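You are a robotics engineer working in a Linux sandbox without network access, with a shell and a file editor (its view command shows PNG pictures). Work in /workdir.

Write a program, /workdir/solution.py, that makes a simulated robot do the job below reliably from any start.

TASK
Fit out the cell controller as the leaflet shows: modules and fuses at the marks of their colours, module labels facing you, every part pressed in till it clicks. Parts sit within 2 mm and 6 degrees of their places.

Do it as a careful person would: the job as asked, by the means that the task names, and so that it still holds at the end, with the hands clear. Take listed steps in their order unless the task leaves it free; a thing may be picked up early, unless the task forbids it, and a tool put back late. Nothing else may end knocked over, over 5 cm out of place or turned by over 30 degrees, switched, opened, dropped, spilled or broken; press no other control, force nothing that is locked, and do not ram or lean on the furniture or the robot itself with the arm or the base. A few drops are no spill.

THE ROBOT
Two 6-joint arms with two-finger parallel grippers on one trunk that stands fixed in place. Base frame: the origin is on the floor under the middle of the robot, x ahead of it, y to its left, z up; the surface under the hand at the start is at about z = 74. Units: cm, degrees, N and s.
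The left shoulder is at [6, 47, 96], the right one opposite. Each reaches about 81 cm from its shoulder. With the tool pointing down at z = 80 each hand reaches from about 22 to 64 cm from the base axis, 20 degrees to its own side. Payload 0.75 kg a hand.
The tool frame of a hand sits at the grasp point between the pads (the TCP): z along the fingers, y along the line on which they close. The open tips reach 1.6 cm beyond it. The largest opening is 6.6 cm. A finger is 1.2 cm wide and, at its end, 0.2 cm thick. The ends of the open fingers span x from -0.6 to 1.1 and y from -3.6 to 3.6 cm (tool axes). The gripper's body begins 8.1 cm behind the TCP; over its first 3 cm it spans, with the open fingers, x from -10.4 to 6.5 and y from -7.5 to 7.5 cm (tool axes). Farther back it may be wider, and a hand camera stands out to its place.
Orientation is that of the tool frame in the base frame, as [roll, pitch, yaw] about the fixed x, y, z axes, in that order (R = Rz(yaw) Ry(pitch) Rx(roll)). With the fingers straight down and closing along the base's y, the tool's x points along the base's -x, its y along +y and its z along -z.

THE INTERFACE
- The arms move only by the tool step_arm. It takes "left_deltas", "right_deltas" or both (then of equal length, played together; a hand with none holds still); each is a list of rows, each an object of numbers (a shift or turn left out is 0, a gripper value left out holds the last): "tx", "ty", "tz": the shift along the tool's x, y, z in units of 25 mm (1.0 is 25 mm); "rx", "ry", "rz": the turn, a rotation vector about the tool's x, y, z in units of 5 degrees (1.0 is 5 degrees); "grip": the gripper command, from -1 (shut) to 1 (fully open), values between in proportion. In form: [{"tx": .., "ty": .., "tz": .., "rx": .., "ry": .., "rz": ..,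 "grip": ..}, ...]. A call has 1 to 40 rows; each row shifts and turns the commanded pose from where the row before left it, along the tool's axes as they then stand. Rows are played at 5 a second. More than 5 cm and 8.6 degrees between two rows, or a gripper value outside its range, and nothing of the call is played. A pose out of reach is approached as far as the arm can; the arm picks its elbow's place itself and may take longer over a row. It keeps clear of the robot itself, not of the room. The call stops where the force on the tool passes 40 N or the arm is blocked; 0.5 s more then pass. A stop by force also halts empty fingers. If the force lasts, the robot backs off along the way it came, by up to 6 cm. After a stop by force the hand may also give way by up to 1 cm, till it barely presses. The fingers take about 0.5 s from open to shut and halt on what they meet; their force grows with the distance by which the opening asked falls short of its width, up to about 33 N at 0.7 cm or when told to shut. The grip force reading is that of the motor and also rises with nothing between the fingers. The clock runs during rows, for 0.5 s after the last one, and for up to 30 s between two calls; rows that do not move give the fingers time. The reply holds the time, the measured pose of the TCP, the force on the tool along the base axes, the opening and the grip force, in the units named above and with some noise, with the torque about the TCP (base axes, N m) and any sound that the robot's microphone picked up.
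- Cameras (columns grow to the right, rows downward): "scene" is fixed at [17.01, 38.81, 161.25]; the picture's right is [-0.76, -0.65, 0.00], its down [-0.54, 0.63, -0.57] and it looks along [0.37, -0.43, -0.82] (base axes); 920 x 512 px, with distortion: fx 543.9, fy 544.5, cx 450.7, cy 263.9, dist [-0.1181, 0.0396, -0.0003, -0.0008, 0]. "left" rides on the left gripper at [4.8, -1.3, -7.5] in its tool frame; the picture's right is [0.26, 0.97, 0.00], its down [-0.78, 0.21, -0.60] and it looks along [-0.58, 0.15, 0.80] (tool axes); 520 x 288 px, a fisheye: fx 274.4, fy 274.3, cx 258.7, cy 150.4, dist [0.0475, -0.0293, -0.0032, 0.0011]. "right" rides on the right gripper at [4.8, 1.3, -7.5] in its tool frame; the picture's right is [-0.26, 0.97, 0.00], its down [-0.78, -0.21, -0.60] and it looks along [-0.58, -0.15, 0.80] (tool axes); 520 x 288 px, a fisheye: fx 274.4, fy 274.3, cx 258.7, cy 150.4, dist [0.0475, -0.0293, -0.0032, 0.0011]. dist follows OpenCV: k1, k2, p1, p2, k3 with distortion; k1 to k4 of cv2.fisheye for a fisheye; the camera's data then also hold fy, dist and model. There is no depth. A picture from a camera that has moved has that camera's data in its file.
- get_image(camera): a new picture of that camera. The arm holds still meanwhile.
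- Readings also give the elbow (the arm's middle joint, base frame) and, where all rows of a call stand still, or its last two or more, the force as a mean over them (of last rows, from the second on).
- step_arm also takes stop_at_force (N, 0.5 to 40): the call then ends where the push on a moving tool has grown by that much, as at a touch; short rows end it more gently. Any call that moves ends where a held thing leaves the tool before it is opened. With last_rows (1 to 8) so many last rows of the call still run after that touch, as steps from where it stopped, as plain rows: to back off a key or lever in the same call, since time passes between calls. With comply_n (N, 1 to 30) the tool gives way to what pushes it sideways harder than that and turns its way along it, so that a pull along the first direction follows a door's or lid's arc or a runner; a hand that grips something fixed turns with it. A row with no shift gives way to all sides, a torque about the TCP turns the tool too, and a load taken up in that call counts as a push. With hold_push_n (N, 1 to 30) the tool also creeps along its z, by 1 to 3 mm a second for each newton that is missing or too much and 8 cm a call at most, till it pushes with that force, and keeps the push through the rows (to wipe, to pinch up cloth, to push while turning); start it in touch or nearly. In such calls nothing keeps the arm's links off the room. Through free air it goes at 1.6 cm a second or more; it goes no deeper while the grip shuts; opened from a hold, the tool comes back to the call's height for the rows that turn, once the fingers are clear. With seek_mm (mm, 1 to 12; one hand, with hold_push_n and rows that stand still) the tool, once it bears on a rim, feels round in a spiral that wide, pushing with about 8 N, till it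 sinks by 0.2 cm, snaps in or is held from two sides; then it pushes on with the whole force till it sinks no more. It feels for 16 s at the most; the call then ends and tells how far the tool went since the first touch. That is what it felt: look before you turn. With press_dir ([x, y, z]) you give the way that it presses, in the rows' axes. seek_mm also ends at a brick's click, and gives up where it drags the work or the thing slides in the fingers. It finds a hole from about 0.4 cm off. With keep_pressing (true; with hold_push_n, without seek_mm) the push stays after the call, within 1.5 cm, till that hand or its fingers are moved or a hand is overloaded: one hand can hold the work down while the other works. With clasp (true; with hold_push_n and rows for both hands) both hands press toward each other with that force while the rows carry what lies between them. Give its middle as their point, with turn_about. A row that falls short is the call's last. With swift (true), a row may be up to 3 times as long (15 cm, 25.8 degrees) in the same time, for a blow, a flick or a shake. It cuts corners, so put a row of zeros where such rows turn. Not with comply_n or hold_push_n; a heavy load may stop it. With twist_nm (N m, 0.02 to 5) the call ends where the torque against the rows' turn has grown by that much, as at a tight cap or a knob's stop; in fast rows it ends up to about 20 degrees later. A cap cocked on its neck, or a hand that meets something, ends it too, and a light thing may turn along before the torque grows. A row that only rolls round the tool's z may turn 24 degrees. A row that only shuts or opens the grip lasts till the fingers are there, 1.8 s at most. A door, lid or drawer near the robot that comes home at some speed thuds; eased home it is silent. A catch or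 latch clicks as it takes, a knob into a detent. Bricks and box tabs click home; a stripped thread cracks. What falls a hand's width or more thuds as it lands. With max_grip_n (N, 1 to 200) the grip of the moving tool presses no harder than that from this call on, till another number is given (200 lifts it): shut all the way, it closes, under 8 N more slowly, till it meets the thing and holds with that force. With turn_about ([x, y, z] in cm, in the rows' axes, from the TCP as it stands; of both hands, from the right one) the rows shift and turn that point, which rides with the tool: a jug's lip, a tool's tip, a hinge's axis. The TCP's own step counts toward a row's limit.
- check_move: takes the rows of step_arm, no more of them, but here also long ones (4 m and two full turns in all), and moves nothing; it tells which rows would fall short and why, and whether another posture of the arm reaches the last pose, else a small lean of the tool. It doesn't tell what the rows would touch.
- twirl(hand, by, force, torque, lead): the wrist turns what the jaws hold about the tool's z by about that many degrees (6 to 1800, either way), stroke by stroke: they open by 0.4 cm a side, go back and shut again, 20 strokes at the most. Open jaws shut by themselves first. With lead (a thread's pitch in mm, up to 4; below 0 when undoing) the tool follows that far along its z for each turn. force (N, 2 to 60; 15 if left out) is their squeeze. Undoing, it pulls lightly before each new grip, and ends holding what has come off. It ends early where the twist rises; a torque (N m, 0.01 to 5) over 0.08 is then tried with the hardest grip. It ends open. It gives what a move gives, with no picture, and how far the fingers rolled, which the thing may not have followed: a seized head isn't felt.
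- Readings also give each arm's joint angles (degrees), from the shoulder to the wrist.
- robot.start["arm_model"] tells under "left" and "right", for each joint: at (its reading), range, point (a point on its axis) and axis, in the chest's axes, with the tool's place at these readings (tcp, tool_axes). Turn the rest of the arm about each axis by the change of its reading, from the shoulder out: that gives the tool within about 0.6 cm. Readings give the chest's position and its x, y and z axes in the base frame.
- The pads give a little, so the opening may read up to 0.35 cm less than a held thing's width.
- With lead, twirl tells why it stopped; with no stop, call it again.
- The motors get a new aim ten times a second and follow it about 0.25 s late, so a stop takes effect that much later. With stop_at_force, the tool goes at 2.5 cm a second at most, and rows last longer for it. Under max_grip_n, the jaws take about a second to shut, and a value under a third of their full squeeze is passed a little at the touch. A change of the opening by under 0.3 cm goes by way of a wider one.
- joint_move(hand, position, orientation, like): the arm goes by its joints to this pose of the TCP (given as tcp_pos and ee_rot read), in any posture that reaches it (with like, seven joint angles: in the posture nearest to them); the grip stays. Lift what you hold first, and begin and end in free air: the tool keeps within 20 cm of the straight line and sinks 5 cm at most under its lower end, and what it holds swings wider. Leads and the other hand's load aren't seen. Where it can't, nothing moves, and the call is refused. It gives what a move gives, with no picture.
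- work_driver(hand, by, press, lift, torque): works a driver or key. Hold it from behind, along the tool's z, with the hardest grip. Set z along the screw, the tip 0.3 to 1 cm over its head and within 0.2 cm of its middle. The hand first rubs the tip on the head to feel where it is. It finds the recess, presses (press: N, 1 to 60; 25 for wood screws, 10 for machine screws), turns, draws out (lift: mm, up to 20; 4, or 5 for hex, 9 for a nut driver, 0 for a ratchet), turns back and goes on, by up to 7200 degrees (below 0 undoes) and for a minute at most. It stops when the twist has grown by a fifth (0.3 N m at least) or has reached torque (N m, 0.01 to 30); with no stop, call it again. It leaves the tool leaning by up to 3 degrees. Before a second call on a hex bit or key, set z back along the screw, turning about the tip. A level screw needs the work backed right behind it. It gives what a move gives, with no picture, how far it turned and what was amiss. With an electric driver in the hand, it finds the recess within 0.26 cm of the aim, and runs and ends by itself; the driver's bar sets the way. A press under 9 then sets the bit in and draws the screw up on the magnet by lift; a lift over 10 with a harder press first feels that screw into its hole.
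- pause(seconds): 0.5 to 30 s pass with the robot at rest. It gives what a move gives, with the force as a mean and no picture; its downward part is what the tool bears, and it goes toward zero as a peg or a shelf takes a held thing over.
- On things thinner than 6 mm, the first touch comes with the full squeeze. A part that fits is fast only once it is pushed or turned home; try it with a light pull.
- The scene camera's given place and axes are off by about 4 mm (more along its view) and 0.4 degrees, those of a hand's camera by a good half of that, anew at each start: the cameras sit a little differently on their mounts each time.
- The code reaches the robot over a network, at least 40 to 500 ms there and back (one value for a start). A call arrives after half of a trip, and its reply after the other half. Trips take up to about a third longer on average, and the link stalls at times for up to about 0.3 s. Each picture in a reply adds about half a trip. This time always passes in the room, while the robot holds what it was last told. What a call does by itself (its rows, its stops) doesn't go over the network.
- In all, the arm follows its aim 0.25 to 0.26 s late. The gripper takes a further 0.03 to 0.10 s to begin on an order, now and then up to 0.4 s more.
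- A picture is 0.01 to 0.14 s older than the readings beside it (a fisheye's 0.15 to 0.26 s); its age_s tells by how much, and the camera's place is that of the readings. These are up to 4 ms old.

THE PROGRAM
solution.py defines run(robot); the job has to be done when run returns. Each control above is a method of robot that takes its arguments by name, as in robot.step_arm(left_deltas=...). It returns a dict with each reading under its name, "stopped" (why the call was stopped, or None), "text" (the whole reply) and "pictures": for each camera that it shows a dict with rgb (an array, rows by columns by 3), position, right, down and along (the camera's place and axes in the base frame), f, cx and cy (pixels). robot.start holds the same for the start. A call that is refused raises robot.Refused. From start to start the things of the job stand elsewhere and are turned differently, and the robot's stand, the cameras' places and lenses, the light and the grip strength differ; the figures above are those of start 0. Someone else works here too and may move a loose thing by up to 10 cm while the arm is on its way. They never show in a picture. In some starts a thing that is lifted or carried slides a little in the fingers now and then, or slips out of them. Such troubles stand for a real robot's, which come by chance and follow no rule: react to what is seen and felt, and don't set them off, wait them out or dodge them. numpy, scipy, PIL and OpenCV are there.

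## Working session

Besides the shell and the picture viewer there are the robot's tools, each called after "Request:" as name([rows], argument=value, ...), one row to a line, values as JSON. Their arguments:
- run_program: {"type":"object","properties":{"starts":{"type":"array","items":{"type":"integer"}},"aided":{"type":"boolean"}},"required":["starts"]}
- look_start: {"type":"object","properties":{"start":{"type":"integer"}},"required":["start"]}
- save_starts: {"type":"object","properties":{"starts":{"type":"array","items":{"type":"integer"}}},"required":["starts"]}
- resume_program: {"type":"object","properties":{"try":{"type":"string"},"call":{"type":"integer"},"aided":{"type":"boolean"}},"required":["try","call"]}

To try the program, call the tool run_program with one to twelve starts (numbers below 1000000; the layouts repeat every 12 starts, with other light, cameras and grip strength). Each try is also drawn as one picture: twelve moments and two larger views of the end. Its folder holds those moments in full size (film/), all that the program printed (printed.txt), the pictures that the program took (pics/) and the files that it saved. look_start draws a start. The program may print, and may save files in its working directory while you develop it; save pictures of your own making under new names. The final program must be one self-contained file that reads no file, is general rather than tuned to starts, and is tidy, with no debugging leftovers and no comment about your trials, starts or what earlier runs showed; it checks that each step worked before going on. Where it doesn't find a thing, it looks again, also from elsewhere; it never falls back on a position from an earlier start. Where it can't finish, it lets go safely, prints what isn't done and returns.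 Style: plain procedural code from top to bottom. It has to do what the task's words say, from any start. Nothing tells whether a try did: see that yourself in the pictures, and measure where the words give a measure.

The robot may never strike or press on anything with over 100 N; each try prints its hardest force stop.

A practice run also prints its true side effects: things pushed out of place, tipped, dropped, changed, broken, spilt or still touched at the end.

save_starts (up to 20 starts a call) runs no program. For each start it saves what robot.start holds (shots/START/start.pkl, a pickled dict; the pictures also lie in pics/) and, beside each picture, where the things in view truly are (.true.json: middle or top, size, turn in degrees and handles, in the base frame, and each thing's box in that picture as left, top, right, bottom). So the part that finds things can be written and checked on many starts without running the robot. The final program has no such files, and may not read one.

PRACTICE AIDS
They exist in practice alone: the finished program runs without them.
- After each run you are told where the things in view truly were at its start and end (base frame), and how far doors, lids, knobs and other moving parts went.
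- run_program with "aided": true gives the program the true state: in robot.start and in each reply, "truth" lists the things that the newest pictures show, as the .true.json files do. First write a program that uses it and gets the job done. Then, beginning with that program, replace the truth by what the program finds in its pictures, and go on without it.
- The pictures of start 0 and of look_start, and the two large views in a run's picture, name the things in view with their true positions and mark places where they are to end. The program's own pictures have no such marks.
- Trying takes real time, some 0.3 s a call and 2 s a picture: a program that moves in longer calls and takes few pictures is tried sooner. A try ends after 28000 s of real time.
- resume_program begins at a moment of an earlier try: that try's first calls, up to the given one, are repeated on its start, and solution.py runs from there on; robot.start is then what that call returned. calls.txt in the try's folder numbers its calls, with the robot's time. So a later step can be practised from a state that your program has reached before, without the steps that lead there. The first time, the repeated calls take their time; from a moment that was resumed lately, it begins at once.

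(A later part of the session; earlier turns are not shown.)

Request:
run_program(starts=[1,2,5,6,7,8], aided=true)

```text
start 1: the program ran to its end; ended at 1489 s after 604 calls; force stops 0; side effects: none; picture: runs/022_start1/film.png
truly, at the start (base frame, cm): power module middle [37.5, 5.6, 77.0], turned -103.0 degrees; terminal plug middle [44.5, -19.7, 75.3], turned -77.0 degrees; network module middle [43.7, 18.5, 77.0], turned -118.0 degrees; input module middle [50.8, 26.0, 77.0], turned -108.0 degrees; terminal plug middle [59.2, -21.6, 75.3], turned -103.0 degrees; drive module middle [48.7, 10.3, 77.0], turned -74.0 degrees; terminal plug middle [42.2, -33.4, 75.3], turned -84.0 degrees; safety module middle [59.5, 20.4, 77.0], turned -84.0 degrees; terminal plug middle [53.2, -43.3, 75.3], turned -81.0 degrees; fibre transceiver middle [67.5, 20.2, 77.0], turned -74.0 degrees; fibre transceiver middle [68.6, 16.3, 77.0], turned -74.0 degrees; relay middle [44.7, -14.5, 76.0], turned -58.0 degrees; relay middle [58.9, -28.7, 76.0], turned -95.0 degrees; relay middle [43.8, -29.2, 76.0], turned -101.0 degrees; plug-in fuse middle [64.9, -25.9, 75.3], turned -93.0 degrees; plug-in fuse middle [59.6, -34.1, 75.3], turned -105.0 degrees
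truly, at the end (base frame, cm): power module middle [58.9, 3.2, 78.4], turned -89.0 degrees; terminal plug middle [59.3, -10.6, 81.9], turned -90.0 degrees; network module middle [58.9, -1.4, 78.4], turned -90.0 degrees; input module middle [58.9, -6.0, 78.4], turned -90.0 degrees; terminal plug middle [59.3, -15.2, 81.9], turned -90.0 degrees; drive module middle [58.9, -10.6, 78.4], turned -90.0 degrees; terminal plug middle [59.3, -6.0, 81.9], turned -90.0 degrees; safety module middle [58.9, -15.2, 78.4], turned -90.0 degrees; terminal plug middle [59.3, 3.2, 81.9], turned -89.0 degrees; fibre transceiver middle [60.6, -1.4, 80.9], turned -90.0 degrees; fibre transceiver middle [58.0, -1.4, 80.9], turned -91.0 degrees; relay middle [51.1, 3.2, 77.6], turned -89.0 degrees; relay middle [51.1, -1.4, 77.6], turned -90.0 degrees; relay middle [51.1, -6.0, 77.6], turned -90.0 degrees; plug-in fuse middle [51.1, -11.2, 76.9], turned -90.0 degrees; plug-in fuse middle [51.0, -15.4, 77.0], turned -91.0 degrees

start 2: the program ran to its end; ended at 1277 s after 615 calls; force stops 0; side effects: none; picture: runs/022_start2/film.png
truly, at the start (base frame, cm): power module middle [44.3, 2.0, 77.0], turned -78.0 degrees; terminal plug middle [55.8, -24.3, 75.3], turned -87.0 degrees; network module middle [50.1, 19.7, 77.0], turned -85.0 degrees; input module middle [52.4, 25.6, 77.0], turned -103.0 degrees; terminal plug middle [40.4, -29.9, 75.3], turned -92.0 degrees; drive module middle [49.6, 10.0, 77.0], turned -113.0 degrees; terminal plug middle [54.8, -39.3, 75.3], turned -75.0 degrees; safety module middle [60.8, 12.5, 77.0], turned -83.0 degrees; terminal plug middle [40.7, -37.0, 75.3], turned -61.0 degrees; fibre transceiver middle [69.7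, 21.1, 77.0], turned -86.0 degrees; fibre transceiver middle [70.0, 17.1, 77.0], turned -86.0 degrees; relay middle [45.3, -10.5, 76.0], turned -112.0 degrees; relay middle [44.9, -19.6, 76.0], turned -110.0 degrees; relay middle [61.0, -39.6, 76.0], turned -69.0 degrees; plug-in fuse middle [49.5, -27.8, 75.3], turned -105.0 degrees; plug-in fuse middle [63.4, -23.0, 75.3], turned -99.0 degrees
truly, at the end (base frame, cm): power module middle [58.9, 3.2, 78.4], turned -89.0 degrees; terminal plug middle [59.3, -10.6, 81.9], turned -90.0 degrees; network module middle [58.9, -1.4, 78.4], turned -90.0 degrees; input module middle [58.9, -6.0, 78.4], turned -90.0 degrees; terminal plug middle [59.3, -15.2, 81.9], turned -90.0 degrees; drive module middle [58.9, -10.6, 78.4], turned -90.0 degrees; terminal plug middle [59.3, 3.2, 81.9], turned -90.0 degrees; safety module middle [58.9, -15.2, 78.4], turned -90.0 degrees; terminal plug middle [59.3, -6.0, 81.9], turned -90.0 degrees; fibre transceiver middle [60.6, -1.4, 80.9], turned -90.0 degrees; fibre transceiver middle [58.0, -1.4, 80.9], turned -90.0 degrees; relay middle [51.1, 3.2, 77.6], turned -91.0 degrees; relay middle [51.1, -1.4, 77.6], turned -90.0 degrees; relay middle [51.1, -6.0, 77.6], turned -90.0 degrees; plug-in fuse middle [51.1, -11.2, 76.9], turned -90.0 degrees; plug-in fuse middle [51.1, -15.4, 76.9], turned -90.0 degrees

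start 5: the program ran to its end; ended at 1363 s after 614 calls; force stops 0; side effects: none; picture: runs/022_start5/film.png
truly, at the start (base frame, cm): power module middle [48.3, 12.5, 77.0], turned -106.0 degrees; terminal plug middle [49.3, -24.0, 75.3], turned -96.0 degrees; network module middle [39.6, 10.4, 77.0], turned -87.0 degrees; input module middle [48.7, 28.6, 77.0], turned -72.0 degrees; terminal plug middle [35.3, -26.2, 75.3], turned -110.0 degrees; drive module middle [55.9, 11.5, 77.0], turned -91.0 degrees; terminal plug middle [51.3, -29.6, 75.3], turned -58.0 degrees; safety module middle [58.3, 24.1, 77.0], turned -64.0 degrees; terminal plug middle [59.9, -37.0, 75.3], turned -67.0 degrees; fibre transceiver middle [66.6, 18.4, 77.0], turned -64.0 degrees; fibre transceiver middle [68.3, 14.8, 77.0], turned -64.0 degrees; relay middle [54.8, -22.8, 76.0], turned -122.0 degrees; relay middle [43.9, -18.3, 76.0], turned -99.0 degrees; relay middle [54.5, -38.5, 76.0], turned -103.0 degrees; plug-in fuse middle [57.3, -29.4, 75.3], turned -82.0 degrees; plug-in fuse middle [64.4, -29.1, 75.3], turned -79.0 degrees
truly, at the end (base frame, cm): power module middle [58.9, 3.2, 78.4], turned -90.0 degrees; terminal plug middle [59.3, -6.0, 81.9], turned -90.0 degrees; network module middle [58.9, -1.4, 78.4], turned -90.0 degrees; input module middle [58.9, -6.0, 78.4], turned -90.0 degrees; terminal plug middle [59.3, -10.6, 81.9], turned -90.0 degrees; drive module middle [58.9, -10.6, 78.4], turned -90.0 degrees; terminal plug middle [59.3, -15.2, 81.9], turned -90.0 degrees; safety module middle [58.9, -15.2, 78.4], turned -90.0 degrees; terminal plug middle [59.3, 3.2, 81.9], turned -90.0 degrees; fibre transceiver middle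 [60.6, -1.4, 80.9], turned -90.0 degrees; fibre transceiver middle [58.0, -1.4, 80.9], turned -90.0 degrees; relay middle [51.1, -1.4, 77.6], turned -90.0 degrees; relay middle [51.1, -6.0, 77.6], turned -91.0 degrees; relay middle [51.1, 3.2, 77.6], turned -90.0 degrees; plug-in fuse middle [51.1, -11.2, 76.8], turned -90.0 degrees; plug-in fuse middle [51.1, -15.4, 76.8], turned -90.0 degrees
power module: the left arm was stopped: stopped in row 2 (left hand): the held thing left the tool; the commanded pose is now the measured one

start 6: the program ran to its end; ended at 1359 s after 580 calls; force stops 0; side effects: none; picture: runs/022_start6/film.png
truly, at the start (base frame, cm): power module middle [36.6, 6.2, 77.0], turned -80.0 degrees; terminal plug middle [41.3, -14.4, 75.3], turned -85.0 degrees; network module middle [53.8, 22.0, 77.0], turned -112.0 degrees; input module middle [41.2, 18.7, 77.0], turned -54.0 degrees; terminal plug middle [42.6, -27.5, 75.3], turned -97.0 degrees; drive module middle [47.3, 11.7, 77.0], turned -106.0 degrees; terminal plug middle [58.3, -29.0, 75.3], turned -78.0 degrees; safety module middle [58.3, 11.6, 77.0], turned -82.0 degrees; terminal plug middle [57.3, -38.3, 75.3], turned -104.0 degrees; fibre transceiver middle [68.3, 22.9, 77.0], turned -75.0 degrees; fibre transceiver middle [69.4, 19.0, 77.0], turned -75.0 degrees; relay middle [66.4, -17.8, 76.0], turned -73.0 degrees; relay middle [55.3, -21.3, 76.0], turned -66.0 degrees; relay middle [63.1, -38.9, 76.0], turned -72.0 degrees; plug-in fuse middle [61.0, -23.3, 75.3], turned -112.0 degrees; plug-in fuse middle [65.1, -33.5, 75.3], turned -99.0 degrees
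truly, at the end (base frame, cm): power module middle [58.9, 3.2, 78.4], turned -90.0 degrees; terminal plug middle [59.3, -6.0, 81.9], turned -90.0 degrees; network module middle [58.9, -1.4, 78.4], turned -90.0 degrees; input module middle [58.9, -6.0, 78.4], turned -90.0 degrees; terminal plug middle [59.3, -10.6, 81.9], turned -90.0 degrees; drive module middle [58.9, -10.6, 78.4], turned -90.0 degrees; terminal plug middle [59.3, -15.2, 81.9], turned -90.0 degrees; safety module middle [58.9, -15.2, 78.4], turned -90.0 degrees; terminal plug middle [59.3, 3.2, 81.9], turned -90.0 degrees; fibre transceiver middle [60.6, -1.4, 80.9], turned -89.0 degrees; fibre transceiver middle [58.0, -1.4, 80.9], turned -90.0 degrees; relay middle [51.1, 3.2, 77.6], turned -91.0 degrees; relay middle [51.1, -6.0, 77.6], turned -91.0 degrees; relay middle [51.1, -1.4, 77.6], turned -90.0 degrees; plug-in fuse middle [51.1, -11.2, 76.9], turned -90.0 degrees; plug-in fuse middle [51.1, -15.4, 76.9], turned -91.0 degrees

start 7: the program ran to its end; ended at 1229 s after 590 calls; force stops 0; side effects: none; picture: runs/022_start7/film.png
truly, at the start (base frame, cm): power module middle [43.2, 1.5, 77.0], turned -77.0 degrees; terminal plug middle [48.8, -21.3, 75.3], turned -84.0 degrees; network module middle [52.1, 21.0, 77.0], turned -111.0 degrees; input module middle [37.4, 15.4, 77.0], turned -76.0 degrees; terminal plug middle [49.1, -25.9, 75.3], turned -99.0 degrees; drive module middle [53.8, 13.7, 77.0], turned -109.0 degrees; terminal plug middle [42.6, -33.9, 75.3], turned -58.0 degrees; safety module middle [59.9, 24.0, 77.0], turned -110.0 degrees; terminal plug middle [45.5, -43.3, 75.3], turned -103.0 degrees; fibre transceiver middle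 [66.1, 17.3, 77.0], turned -86.0 degrees; fibre transceiver middle [66.5, 13.4, 77.0], turned -86.0 degrees; relay middle [43.6, -25.3, 76.0], turned -111.0 degrees; relay middle [55.9, -21.3, 76.0], turned -107.0 degrees; relay middle [58.9, -29.2, 76.0], turned -74.0 degrees; plug-in fuse middle [52.9, -30.6, 75.3], turned -70.0 degrees; plug-in fuse middle [71.2, -33.0, 75.3], turned -101.0 degrees
truly, at the end (base frame, cm): power module middle [58.9, 3.2, 78.4], turned -90.0 degrees; terminal plug middle [59.3, -10.6, 81.9], turned -90.0 degrees; network module middle [58.9, -1.4, 78.4], turned -90.0 degrees; input module middle [58.9, -6.0, 78.4], turned -90.0 degrees; terminal plug middle [59.3, 3.2, 81.9], turned -90.0 degrees; drive module middle [58.9, -10.6, 78.4], turned -90.0 degrees; terminal plug middle [59.3, -6.0, 81.9], turned -90.0 degrees; safety module middle [58.9, -15.2, 78.4], turned -90.0 degrees; terminal plug middle [59.3, -15.2, 81.9], turned -90.0 degrees; fibre transceiver middle [60.6, -1.4, 80.9], turned -89.0 degrees; fibre transceiver middle [58.0, -1.4, 80.9], turned -89.0 degrees; relay middle [51.1, 3.2, 77.6], turned -90.0 degrees; relay middle [51.1, -1.4, 77.6], turned -90.0 degrees; relay middle [51.1, -6.0, 77.6], turned -90.0 degrees; plug-in fuse middle [51.1, -11.2, 76.8], turned -90.0 degrees; plug-in fuse middle [51.1, -15.4, 76.8], turned -90.0 degrees

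start 8: the program ran to its end; ended at 1306 s after 607 calls; force stops 0; side effects: none; picture: runs/022_start8/film.png
truly, at the start (base frame, cm): power module middle [40.6, 13.7, 77.0], turned -103.0 degrees; terminal plug middle [40.2, -12.7, 75.3], turned -92.0 degrees; network module middle [48.9, 18.0, 77.0], turned -99.0 degrees; input module middle [46.1, 26.8, 77.0], turned -72.0 degrees; terminal plug middle [39.7, -21.9, 75.3], turned -115.0 degrees; drive module middle [50.7, 12.0, 77.0], turned -81.0 degrees; terminal plug middle [40.4, -34.2, 75.3], turned -62.0 degrees; safety module middle [59.4, 21.7, 77.0], turned -91.0 degrees; terminal plug middle [51.1, -43.8, 75.3], turned -66.0 degrees; fibre transceiver middle [66.2, 20.2, 77.0], turned -88.0 degrees; fibre transceiver middle [66.3, 16.2, 77.0], turned -88.0 degrees; relay middle [55.8, -22.9, 76.0], turned -109.0 degrees; relay middle [62.6, -21.3, 76.0], turned -61.0 degrees; relay middle [68.5, -30.6, 76.0], turned -92.0 degrees; plug-in fuse middle [61.0, -26.4, 75.3], turned -119.0 degrees; plug-in fuse middle [54.2, -33.9, 75.3], turned -72.0 degrees
truly, at the end (base frame, cm): power module middle [58.9, 3.2, 78.4], turned -90.0 degrees; network module middle [58.9, -1.4, 78.4], turned -90.0 degrees; input module middle [58.9, -6.0, 78.4], turned -90.0 degrees; terminal plug middle [59.3, -6.0, 81.9], turned -90.0 degrees; drive module middle [58.9, -10.6, 78.4], turned -90.0 degrees; terminal plug middle [59.3, -15.2, 81.9], turned -90.0 degrees; safety module middle [58.9, -15.2, 78.4], turned -90.0 degrees; terminal plug middle [59.3, 3.2, 81.9], turned -90.0 degrees; fibre transceiver middle [60.6, -1.4, 80.9], turned -90.0 degrees; fibre transceiver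 middle [58.0, -1.4, 80.9], turned -90.0 degrees; relay middle [51.1, 3.2, 77.6], turned -90.0 degrees; relay middle [51.1, -6.0, 77.6], turned -90.0 degrees; relay middle [51.1, -1.4, 77.5], turned -90.0 degrees; plug-in fuse middle [51.1, -11.2, 76.8], turned -90.0 degrees; plug-in fuse middle [51.1, -15.4, 76.9], turned -90.0 degrees; nest block middle [56.0, 38.5, 74.6], turned -84.0 degrees
```

```bash
cd /workdir; ls; ls -la --time-style=full-iso tries 2>/dev/null | tail -20; wc -l src/*.py; cat mk.sh; cat dev/sh.sh
```

```text
__pycache__
dev
mk.sh
pics
runs
shots
solution.py
src
start0
v
   71 src/a_head.py
  129 src/b_shapes.py
  217 src/c_vision.py
  177 src/d_kin.py
  306 src/e_motion.py
  205 src/f_find.py
  150 src/g_plan.py
  128 src/h_handle.py
  203 src/i_insert.py
  134 src/j_main.py
 1720 total
#!/bin/bash
cd /workdir; if [ -n "$1" ]; then cat src/*.py dev/dbg.py dev/$1.py > solution.py; else cat src/*.py > solution.py; fi
(cat src/*.py dev/dbg.py) > dev/lib.py; python3 -m py_compile solution.py
#!/bin/bash
# condensed log: sh.sh RUN FROM TO
awk -v a=${2:-0} -v b=${3:-99999} '/^CHOOSE/{n=$2} n>=a&&n<b' /workdir/runs/$1/out.txt | grep -v "${4:-^  mv\|^ seat \|^  press\|^ down\|^ seated}" | sed 's/[][()'"'"']//g; s/  */ /g; s/ ,/,/g; s/heard: //; s/true-est/te/' | cut -c1-${W:-170}
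```

```bash
cd /workdir; cat src/a_head.py src/b_shapes.py src/c_vision.py
```

```text
"""Fits out the cell controller: modules, transceivers, terminal plugs, relays and fuses.

Lengths are in cm and angles in radians unless a name or a comment says otherwise.
A pose is a 4 x 4 matrix. A part's frame lies in the middle of its foot, with z up
and x pointing away from the robot when the part sits in its place.
"""
import re

import cv2
import numpy as np
from scipy.spatial.transform import Rotation

DEG = np.pi / 180
X, Y, Z = np.eye(3)


# ---------------------------------------------------------------- poses

def pose(position=(0, 0, 0), rotation=np.eye(3)):
    out = np.zeros(np.shape(rotation)[:-2] + (4, 4))
    out[..., :3, :3], out[..., :3, 3], out[..., 3, 3] = rotation, position, 1
    return out


def inverse(T):
    return pose(-T[:3, :3].T @ T[:3, 3], T[:3, :3].T)


def apply(T, points):
    return points @ np.swapaxes(T[..., :3, :3], -1, -2) + (T[:3, 3] if T.ndim == 2 else T[:, None, :3, 3])


def turn(axis, angle):
    return Rotation.from_rotvec(np.multiply.outer(angle, axis)).as_matrix()


def rotvec(R):
    return Rotation.from_matrix(R).as_rotvec()


def shifted(T, step):
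    return pose(T[:3, 3] + step, T[:3, :3])


def nudged(T, twist, about):
    """T after a shift and a turn about a point, both given along the base axes."""
    R = turn(twist[3:], 1.0)
    return pose(about + twist[:3] - R @ about, R) @ T


def difference(A, B):
    """The shift and the turn, along the base axes, that lead from B to A."""
    return np.r_[A[:3, 3] - B[:3, 3], rotvec(A[:3, :3] @ B[:3, :3].T)]


def yaw_of(T):
    return np.arctan2(T[1, 0] - T[0, 1], T[0, 0] + T[1, 1])


def lean_of(T):
    return np.arccos(np.clip(T[2, 2], -1, 1))


def unit(v):
    return v / (np.linalg.norm(v, axis=-1, keepdims=True) + 1e-9)


def wrapped(angle):
    return (angle + np.pi) % (2 * np.pi) - np.pi


# ---------------------------------------------------------------- what the things look like

# Steel mirrors what is round it and has no colour of its own; its values are negative to mark that.
PAINT = dict(mat=(88, 125, 98), plate=(160, 165, 150), rail=(150, 160, 142), black=(55, 56, 52),
             pit=(28, 30, 26), gold=(165, 135, 50), white=(215, 215, 195), led=(80, 210, 90),
             orange=(210, 120, 40), steel=(-60, -60, -60), power=(130, 136, 128), network=(50, 92, 150),
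             input=(205, 210, 190), drive=(58, 58, 54), safety=(200, 170, 35), plug=(66, 135, 70),
             relay=(210, 120, 40), red=(165, 40, 35), blue=(50, 100, 170), fibre=(135, 85, 165),
             holder=(55, 56, 52))
MODULES = ('power', 'network', 'input', 'drive', 'safety')
SIZE = dict({name: (5.57, 2.98, 6.02) for name in MODULES}, plug=(3.74, 1.74, 2.48), relay=(2.71, 2.14, 4.03),
            red=(2.6, 1.43, 2.62), blue=(2.6, 1.43, 2.62), fibre=(1.18, 1.4, 5.0), holder=(3.95, 7.94, 2.42))
FOOT = 0.8
RIM, HOLDER_FLOOR = 2.15, 0.5
BAY_X, BAY_Y = 3.51, (9.2, 4.6, 0, -4.6, -9.2)
ROW_X, RELAY_Y, FUSE_Y = -4.3, (9.2, 4.6, 0), dict(red=-5.2, blue=-9.4)
SLOT_X, CAGE_X = 0.41, (1.71, -0.9)
FEET = dict({name: (4.4, 2.2) for name in MODULES}, plug=(3.2, 1.15), relay=(2.2, 1.6), red=(2.2, 1.1),
            blue=(2.2, 1.1), fibre=(0.85, 1.35))
DEPTHS = dict({name: FOOT for name in MODULES}, plug=0.75, relay=0.55, red=0.55, blue=0.55, fibre=3.0)


def block(x, y, length, width, low, high, paint, shade=1.0):
    return [(x - length / 2, y - width / 2, low, x + length / 2, y + width / 2, high,
             *np.multiply(PAINT[paint], shade))]


def pierced(x, y, length, width, low, high, paint, holes):
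    """A block with holes (x, y, length, width) in a row along x."""
    boxes, start, colour = [], x - length / 2, PAINT[paint]
    for hx, hy, hl, hw in holes:
        boxes += [(start, y - width / 2, low, hx - hl / 2, y + width / 2, high, *colour),
                  (hx - hl / 2, y - width / 2, low, hx + hl / 2, hy - hw / 2, high, *colour),
                  (hx - hl / 2, hy + hw / 2, low, hx + hl / 2, y + width / 2, high, *colour)]
        start = hx + hl / 2
    return boxes + [(start, y - width / 2, low, x + length / 2, y + width / 2, high, *colour)]


def lining(x, y, length, width, low, high, paint, shade=1.0):
    """The floor and the four walls of a hole."""
    skin = 0.008
    boxes = block(x, y, length, width, low, low + skin, paint, shade)
    for side in (-0.5, 0.5):
        boxes += block(x + side * length, y, skin, width, low, high - skin, paint, shade)
        boxes += block(x, y + side * width, length, skin, low, high - skin, paint, shade)
    return boxes


def plate_boxes():
    boxes = block(0.1, 0, 16.94, 27.95, 0, 0.34, 'plate') + block(3.5, 0, 6.7, 23.5, 0.34, 1.13, 'pit', 1.3)
    for name, y in zip(MODULES, BAY_Y):
        hole, low, high = (BAY_X, y, 4.51, 2.31), y - 2.3 - 0.3 * (y < -9), y + 2.3 + 0.3 * (y > 9)
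        boxes += pierced(3.5, (low + high) / 2, 6.79, high - low, 1.13, 2.13, 'rail', [hole])
        boxes += pierced(3.42, y, 6.36, 4.08, 2.13, 2.15, name, [hole]) + lining(*hole, 1.15, 2.15, 'pit', 1.4)
        boxes += block(BAY_X, y, 3.44, 1.25, 1.15, 1.17, 'gold')
    for y, width in [(y, 2.77) for y in RELAY_Y] + [(y, 2.27) for y in FUSE_Y.values()]:
        hole = (ROW_X, y, 2.3, width - 1.06)
        boxes += pierced(ROW_X, y, 3.77, width, 0.34, 2.12, 'black', [hole]) + lining(*hole, 1.34, 2.12, 'pit')
        boxes += block(ROW_X, y, 1.43, hole[3] / 2, 1.34, 1.36, 'gold')
    for name, y in FUSE_Y.items():
        boxes += block(-7.15, y, 1.28, 2.79, 0.34, 0.36, name)
    return boxes


def part_boxes(kind):
    length, width, height = SIZE[kind]
    if kind in MODULES:
        cages = kind == 'network'
        holes = [(x, 0, 0.95, 1.44) for x in sorted(CAGE_X)] if cages else [(SLOT_X, 0, 3.31, 1.27)]
        floor = height - DEPTHS['fibre' if cages else 'plug']
        boxes = block(0, 0, 4.4, 2.2, 0, FOOT, 'pit') + block(0, 0, length, width, FOOT, floor, kind)
        boxes += pierced(0, 0, length, width, floor, height, kind, holes)
        for hole in holes:
            boxes += lining(*hole, floor, height, kind, 0.3 if cages else 0.5)
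        boxes += block(-2.33, 0, 0.6, 2.4, height, height + 0.02, 'black', 1.1)
        for y in (-0.8, 0, 0.8):
            boxes += block(-2.33, y, 0.44, 0.44, height, height + 0.06, 'led')
        return boxes + block(-length / 2, 0, 0.02, 2.61, 1.38, 5.45, 'white', 1.2)
    if kind == 'plug':
        boxes = block(0, 0, 3.2, 1.15, 0, FOOT, kind, 0.5) + block(0, 0, length, width, FOOT, height, kind)
        for i in range(6):
            boxes += block((i - 2.5) * 0.59, 0, 0.36, 0.36, height, height + 0.06, 'orange')
        return boxes
    if kind == 'relay':
        return (block(0, 0, 2.2, 1.6, 0, FOOT, 'pit') + block(0, 0, length, width, FOOT, 1.18, 'pit')
                + block(0, 0, length, width, 1.18, height, kind)
                + block(0, 0, 1.22, 0.83, height, height + 0.025, 'white'))
    if kind == 'fibre':
        return (block(0, 0, 0.85, 1.35, 0, 3.0, 'steel') + block(0, 0, length, width, 3.0, 4.5, 'steel', 2.0)
                + block(0, 0, length, width, 4.5, height, kind)
                + [box for y in (-0.33, 0.33) for box in block(0, y, 0.49, 0.5, height, height + 0.005, 'steel')])
    if kind == 'holder':
        return block(0, 0, length, width, 0, height, kind)
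    return block(0, 0, 2.2, 1.1, 0, FOOT, 'gold', 0.7) + block(0, 0, length, width, FOOT, height, kind)


def make_shape(boxes, solids=None):
    """Painted boxes, points every millimetre along their edges, and the solids to keep clear of."""
    boxes = np.array(boxes, float)
    low, high = boxes[:, :3], boxes[:, 3:6]
    points, along, rank = [], [], []
    for box in boxes:
        ends = box[:6].reshape(2, 3)
        thin = ends[1] - ends[0] < 0.03
        if thin[:2].any() and box[6:].sum() < 400:
            continue
        for a, i, j in np.ndindex(3, 2, 2):
            b, c = (a + 1) % 3, (a + 2) % 3
            if thin[a] or (thin[b] and not i) or (thin[c] and not j):
                continue
            span = ends[1, a] - ends[0, a] - 0.1
            count = max(1, int(span / 0.1))
            edge = np.zeros((count, 3))
            edge[:, a] = ends[0, a] + 0.05 + span * (np.arange(count) + 0.5) / count
            edge[:, b], edge[:, c] = ends[i, b], ends[j, c]
            points.append(edge)
            along += [a] * count
            rank += list(np.arange(count) - count // 2)
    bounds = np.r_[low.min(0), high.max(0)]
    return dict(low=low, high=high, colour=boxes[:, 6:], points=np.vstack(points), along=np.array(along),
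                rank=np.array(rank), bounds=bounds, solids=np.array(solids or [bounds])[:, :6])


SHAPES = {kind: make_shape(part_boxes(kind)) for kind in SIZE}
SHAPES['plate'] = make_shape(plate_boxes(), block(0.1, 0, 17, 28, 0, 0.4, 'plate')
                             + block(3.5, 0, 6.8, 23.6, 0, 2.15, 'rail')
                             + block(ROW_X, 0, 3.8, 21.2, 0, 2.15, 'black'))


# ---------------------------------------------------------------- fitting shapes to pictures

CONTRAST = (1.6 * np.eye(3) - 0.8 / 3).astype('f4')     # gloss and shade make hue a surer cue than brightness


def camera_pose(picture):
    axes = np.transpose([picture['right'], picture['down'], picture['along']])
    return pose(picture['position'], Rotation.from_matrix(axes).as_matrix())


def project(view, points):
    """Pixels of points in the base frame."""
    x, y, z = np.moveaxis((points - view['camera'][:3, 3]) @ view['camera'][:3, :3], -1, 0)
    d = view['dist']
    if view['model'] == 'fisheye':
        radius = np.hypot(x, y) + 1e-12
        angle = np.minimum(np.arctan2(radius, z), 1.4)
        a2 = angle * angle
        scale = angle * (1 + a2 * (d[0] + a2 * (d[1] + a2 * (d[2] + a2 * d[3])))) / radius
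        u, v = x * scale, y * scale
    else:
        a, b = x / np.maximum(z, 1), y / np.maximum(z, 1)
        r2 = a * a + b * b
        scale = 1 + r2 * (d[0] + r2 * (d[1] + r2 * d[4]))
        u = a * scale + 2 * d[2] * a * b + d[3] * (r2 + 2 * a * a)
        v = b * scale + 2 * d[3] * a * b + d[2] * (r2 + 2 * b * b)
    return np.stack([u * view['f'] + view['cx'], v * view['fy'] + view['cy']], -1)


def read_pixels(image, pixels):
    grid = pixels.reshape(len(pixels), -1, 2).astype(np.float32)
    values = cv2.remap(image, grid[..., 0], grid[..., 1], cv2.INTER_LINEAR, borderMode=cv2.BORDER_CONSTANT)
    return values.reshape(pixels.shape[:-1] + image.shape[2:])


def hit_boxes(origin, slopes, low, high):
    """Where rays enter boxes, and where they pass each pair of faces."""
    a, b = (low - origin) * slopes[:, None], (high - origin) * slopes[:, None]
    near, far = np.minimum(a, b), np.maximum(a, b)
    enter = np.maximum(np.maximum(near[..., 0], near[..., 1]), near[..., 2])
    leave = np.minimum(np.minimum(far[..., 0], far[..., 1]), far[..., 2])
    return np.where((enter <= leave) & (enter > 0), enter, np.inf), near


def cast_rays(view, rays, things):
    """For rays from the camera: the distance, the expected colour and which thing they meet."""
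    origin = view['camera'][:3, 3]
    distance = (view['table'] - 0.3 - origin[2]) / np.minimum(rays[:, 2], -1e-3)
    colour = np.tile(np.array(PAINT['mat'], float), (len(rays), 1))
    owner = np.full(len(rays), -1)
    for index, thing in enumerate(things):
        shape, T = SHAPES[thing['kind']], thing['pose']
        start, local = apply(inverse(T), origin), rays @ T[:3, :3]
        slopes = 1 / np.where(abs(local) < 1e-9, 1e-9, local)
        i = np.flatnonzero(hit_boxes(start, slopes, shape['bounds'][:3], shape['bounds'][3:])[0][:, 0] < distance)
        if len(i):
            enter, near = hit_boxes(*(a.astype('f4') for a in (start, slopes[i], shape['low'], shape['high'])))
            each, box = np.arange(len(i)), enter.argmin(1)
            first, axis = enter[each, box], near[each, box].argmax(1)
            keep = first < distance[i]
            i, box, axis = i[keep], box[keep], axis[keep]
            light = 0.6 - 0.4 * np.sign(local[i, axis]) * T[2, axis]
            distance[i], colour[i], owner[i] = first[keep], shape['colour'][box] * light[:, None], index
    return distance, colour, owner


def visible_edges(view, targets, others, gap=3.0, side=2.2, hidden_too=False):
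    """Points on the targets' edges, `gap` pixels apart, that should show as clean colour steps."""
    things, origin = targets + others, view['camera'][:3, 3]
    shapes = [SHAPES[t['kind']] for t in targets]
    points = np.vstack([apply(t['pose'], s['points']) for t, s in zip(targets, shapes)])
    tangent = np.vstack([t['pose'][:3, :3].T[s['along']] for t, s in zip(targets, shapes)])
    rank = np.concatenate([s['rank'] for s in shapes])
    pixels = project(view, points)
    step = project(view, points + 0.1 * tangent) - pixels
    length, distance = np.linalg.norm(step, axis=1) + 1e-9, np.linalg.norm(points - origin, axis=1)
    rays = (points - origin) / distance[:, None]
    keep = rank % 2 ** np.clip(np.round(np.log2(gap / length)), 0, 5).astype(int) == 0
    keep &= (rays @ view['camera'][:3, 2] > 0.3) & (length > 0.025 * view['f'] / distance)
    if not hidden_too:
        keep &= read_pixels(view['open'], pixels) > 0.99
    i = np.flatnonzero(keep)
    i = i[cast_rays(view, rays[i], things)[0] > distance[i] - 0.03]
    across = unit(np.cross(rays[i], tangent[i])) / view['f']
    _, colour, owner = cast_rays(view, np.vstack([rays[i] + s * across for s in (-side, -0.3, 0.3, side)]), things)
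    colour, owner = colour.reshape(4, -1, 3), owner.reshape(4, -1)[1:3]
    normal = np.stack([-step[i, 1], step[i, 0]], 1) / length[i, None]
    normal *= np.sign(((project(view, origin + rays[i] + across) - pixels[i]) * normal).sum(1))[:, None]
    jumps = np.linalg.norm(np.diff(colour, axis=0), axis=2)
    keep = (jumps[1] > 18) & (jumps[0] < 14) & (jumps[2] < 14) & ((owner >= 0) & (owner < len(targets))).any(0)
    return dict(points=points[i[keep]], pixels=pixels[i[keep]], normal=normal[keep],
                change=unit((colour[2] - colour[1]) @ CONTRAST)[keep], steel=(colour[1:3, keep, 0] < 0).any(0))


def match_edges(view, edges, reach):
    """How far along its normal each edge really lies (pixels), and how clearly it shows."""
    steps = np.arange(-reach - 1, reach + 1.01, 0.5)
    line = read_pixels(view['contrast'], edges['pixels'][:, None] + steps[:, None] * edges['normal'][:, None])
    slope = line[:, 3:] + line[:, 2:-1] - line[:, 1:-2] - line[:, :-3]
    steps = (steps[3:] + steps[:-3]) / 2
    size = np.linalg.norm(slope, axis=2)
    strength = np.where(edges['steel'][:, None], size, (slope * edges['change'][:, None]).sum(2))
    agree = (strength / (size + 1e-6))[:, 1:-1]
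    before, here, after = strength[:, :-2], strength[:, 1:-1], strength[:, 2:]
    peak = (here >= before) & (here > after) & (here > 6) & (agree > 0.5)
    score = peak * np.sqrt(abs(here)) * agree ** 2 / (1 + (steps[1:-1] / (0.7 * reach)) ** 2)
    best = np.arange(len(score)), score.argmax(1)
    a, b, c = before[best], here[best], after[best]
    offset = steps[best[1] + 1] + 0.25 * np.clip((a - c) / np.minimum(a - 2 * b + c, -1e-6), -1, 1)
    return offset, peak[best] * np.minimum(b / 30, 1)


def moved(things, move):
    return [dict(thing, pose=move @ thing['pose']) for thing in things]


def fit_edges(view, targets, others, about, spread, reaches, move=np.eye(4), axes=np.eye(3)):
    """The rigid move of the targets that lays their edges best on those in the picture.

    `spread` is how far they may be off: shifts along `axes`, and turns about these at the point `about`.
    The result tells the move, its covariance, and how many and what share of the edges were found.
    """
    both = np.kron(np.eye(2), axes)
    prior = both @ np.diag(1 / np.square(spread)) @ both.T
    result = dict(move=move, covariance=np.linalg.inv(prior), count=0, share=0.0, scatter=1.0)
    for reach in reaches:
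        edges = visible_edges(view, moved(targets, move), others)
        if len(edges['points']) < 8:
            return dict(result, count=0, share=0.0)
        offset, clarity = match_edges(view, edges, reach)
        normal, rest = edges['normal'], apply(inverse(move), edges['points'])
        wanted = edges['pixels'] + offset[:, None] * normal
        for _ in range(4):
            points, centre = apply(move, rest), apply(move, about)
            pixels = project(view, points)
            error = ((wanted - pixels) * normal).sum(1)
            slope = np.stack([((project(view, points + 1e-3 * e) - pixels) * normal).sum(1) for e in (X, Y, Z)], 1)
            J = 1e3 * np.hstack([slope, np.cross(points - centre, slope)])
            weight = clarity / (1 + (error / (0.25 * reach)) ** 2)
            covariance = np.linalg.inv((J.T * weight) @ J + prior)
            so_far = np.r_[centre - about, rotvec(move[:3, :3])]
            move = nudged(move, covariance @ ((J.T * weight) @ error - prior @ so_far), centre)
        found = (abs(error) < 1) & (clarity > 0)
        result = dict(move=move, covariance=covariance, count=int(found.sum()), share=found.mean(),
                      scatter=np.minimum(abs(error), 1).mean())
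    return result


def slopes_of(view, blur):
    """The picture's colour slopes along columns and rows, nearly of unit length where they are clear."""
    key = 'slopes', round(blur, 1)
    if key not in view:
        image = cv2.GaussianBlur(view['contrast'], (0, 0), key[1])
        slopes = np.dstack([cv2.Sobel(image, -1, 1, 0), cv2.Sobel(image, -1, 0, 1)]) / 8
        slopes *= (view['open'] / np.sqrt((slopes * slopes).sum(2) + 9))[..., None]
        view[key] = np.pad(slopes, ((1, 1), (1, 1), (0, 0)))
    return view[key]


def score_edges(view, edges, pixels, blur):
    """How well the edges agree with the picture, for many ways to lay them on it."""
    slopes = slopes_of(view, blur)
    column, row = np.moveaxis(np.rint(pixels + 1).astype(int), -1, 0)
    seen = slopes[np.clip(row, 0, slopes.shape[0] - 1), np.clip(column, 0, slopes.shape[1] - 1)]
    expected = np.hstack([edges['change'] * edges['normal'][:, :1], edges['change'] * edges['normal'][:, 1:]])
    score = np.einsum('...nc,nc->...', seen, (expected * ~edges['steel'][:, None]).astype('f4'))
    (nx, ny), steel = edges['normal'][edges['steel']].T[..., None], seen[..., edges['steel'], :]
    across, along = steel[..., :3] * nx + steel[..., 3:] * ny, steel[..., :3] * ny - steel[..., 3:] * nx
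    return score + (np.linalg.norm(across, axis=-1) - np.linalg.norm(along, axis=-1)).sum(-1)


def search_edges(view, targets, others, axis, about, angles, ways, reach, count=13):
    """The best of many moves of the targets: turns about an axis, and shifts along two ways."""
    grid = np.linspace(-reach, reach, count)
    pitch = (grid[1] - grid[0]) * view['f'] / np.linalg.norm(about - view['camera'][:3, 3])
    best = 0.0, np.eye(4)
    for angle in angles:
        move = nudged(np.eye(4), np.r_[0, 0, 0, angle * axis], about)
        edges = visible_edges(view, moved(targets, move), others, max(3, pitch * 2), 1.0, hidden_too=True)
        if len(edges['points']) >= 8:
            u, v = ((project(view, edges['points'] + 0.1 * way) - edges['pixels']) / 0.1 for way in ways)
            pixels = edges['pixels'] + grid[:, None, None, None] * u + grid[:, None, None] * v
            score = score_edges(view, edges, pixels, max(1.0, 0.6 * pitch)) / len(edges['points'])
            i, j = np.unravel_index(score.argmax(), score.shape)
            if score[i, j] > best[0]:
                best = score[i, j], shifted(move, grid[i] * ways[0] + grid[j] * ways[1])
    return best


def finger_outlines(opening):
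    """The corners of the convex pieces that make up both fingers, in the tool frame."""
    return [piece * [1, side, 1] + [0, side * opening / 2, 0] for side in (-1, 1) for piece in FINGER]


def make_view(picture, camera, table, tool=None, opening=None):
    """A picture made ready for fitting; 'open' is 1 where neither a finger nor the border is."""
    view = dict(picture, camera=camera, table=table)
    view['image'] = cv2.GaussianBlur(picture['rgb'].astype('f4'), (0, 0), 0.6)
    covered = np.zeros(picture['rgb'].shape[:2], np.uint8)
    if tool is not None:
        blend = np.linspace(0, 1, 6)[:, None, None, None]
        for corners in finger_outlines(opening):
            points = apply(tool, (corners[:, None] * blend + corners * (1 - blend)).reshape(-1, 3))
            points = points[(points - camera[:3, 3]) @ camera[:3, 2] > 0.3]
            cv2.fillConvexPoly(covered, cv2.convexHull(np.rint(project(view, points)).astype(np.int32)), 1)
        covered = cv2.dilate(covered, cv2.getStructuringElement(cv2.MORPH_ELLIPSE, (11, 11)))
    view['open'] = np.pad(1 - covered[3:-3, 3:-3], 3).astype('f4')
    mat = view['image'][view['open'] > 0]
    greenness = mat[:, 1] / (mat[:, [0, 2]].max(1) + 1)
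    mat = mat[(greenness > 1.1) & (greenness > np.percentile(greenness, 60))]
    if len(mat) > 500:
        view['image'] *= np.array(PAINT['mat'], 'f4') / np.median(mat, 0)
    view['contrast'] = view['image'] @ CONTRAST
    view['image'] = np.where(picture['rgb'] > 247, np.maximum(view['image'], 225), view['image'])
    return view
```

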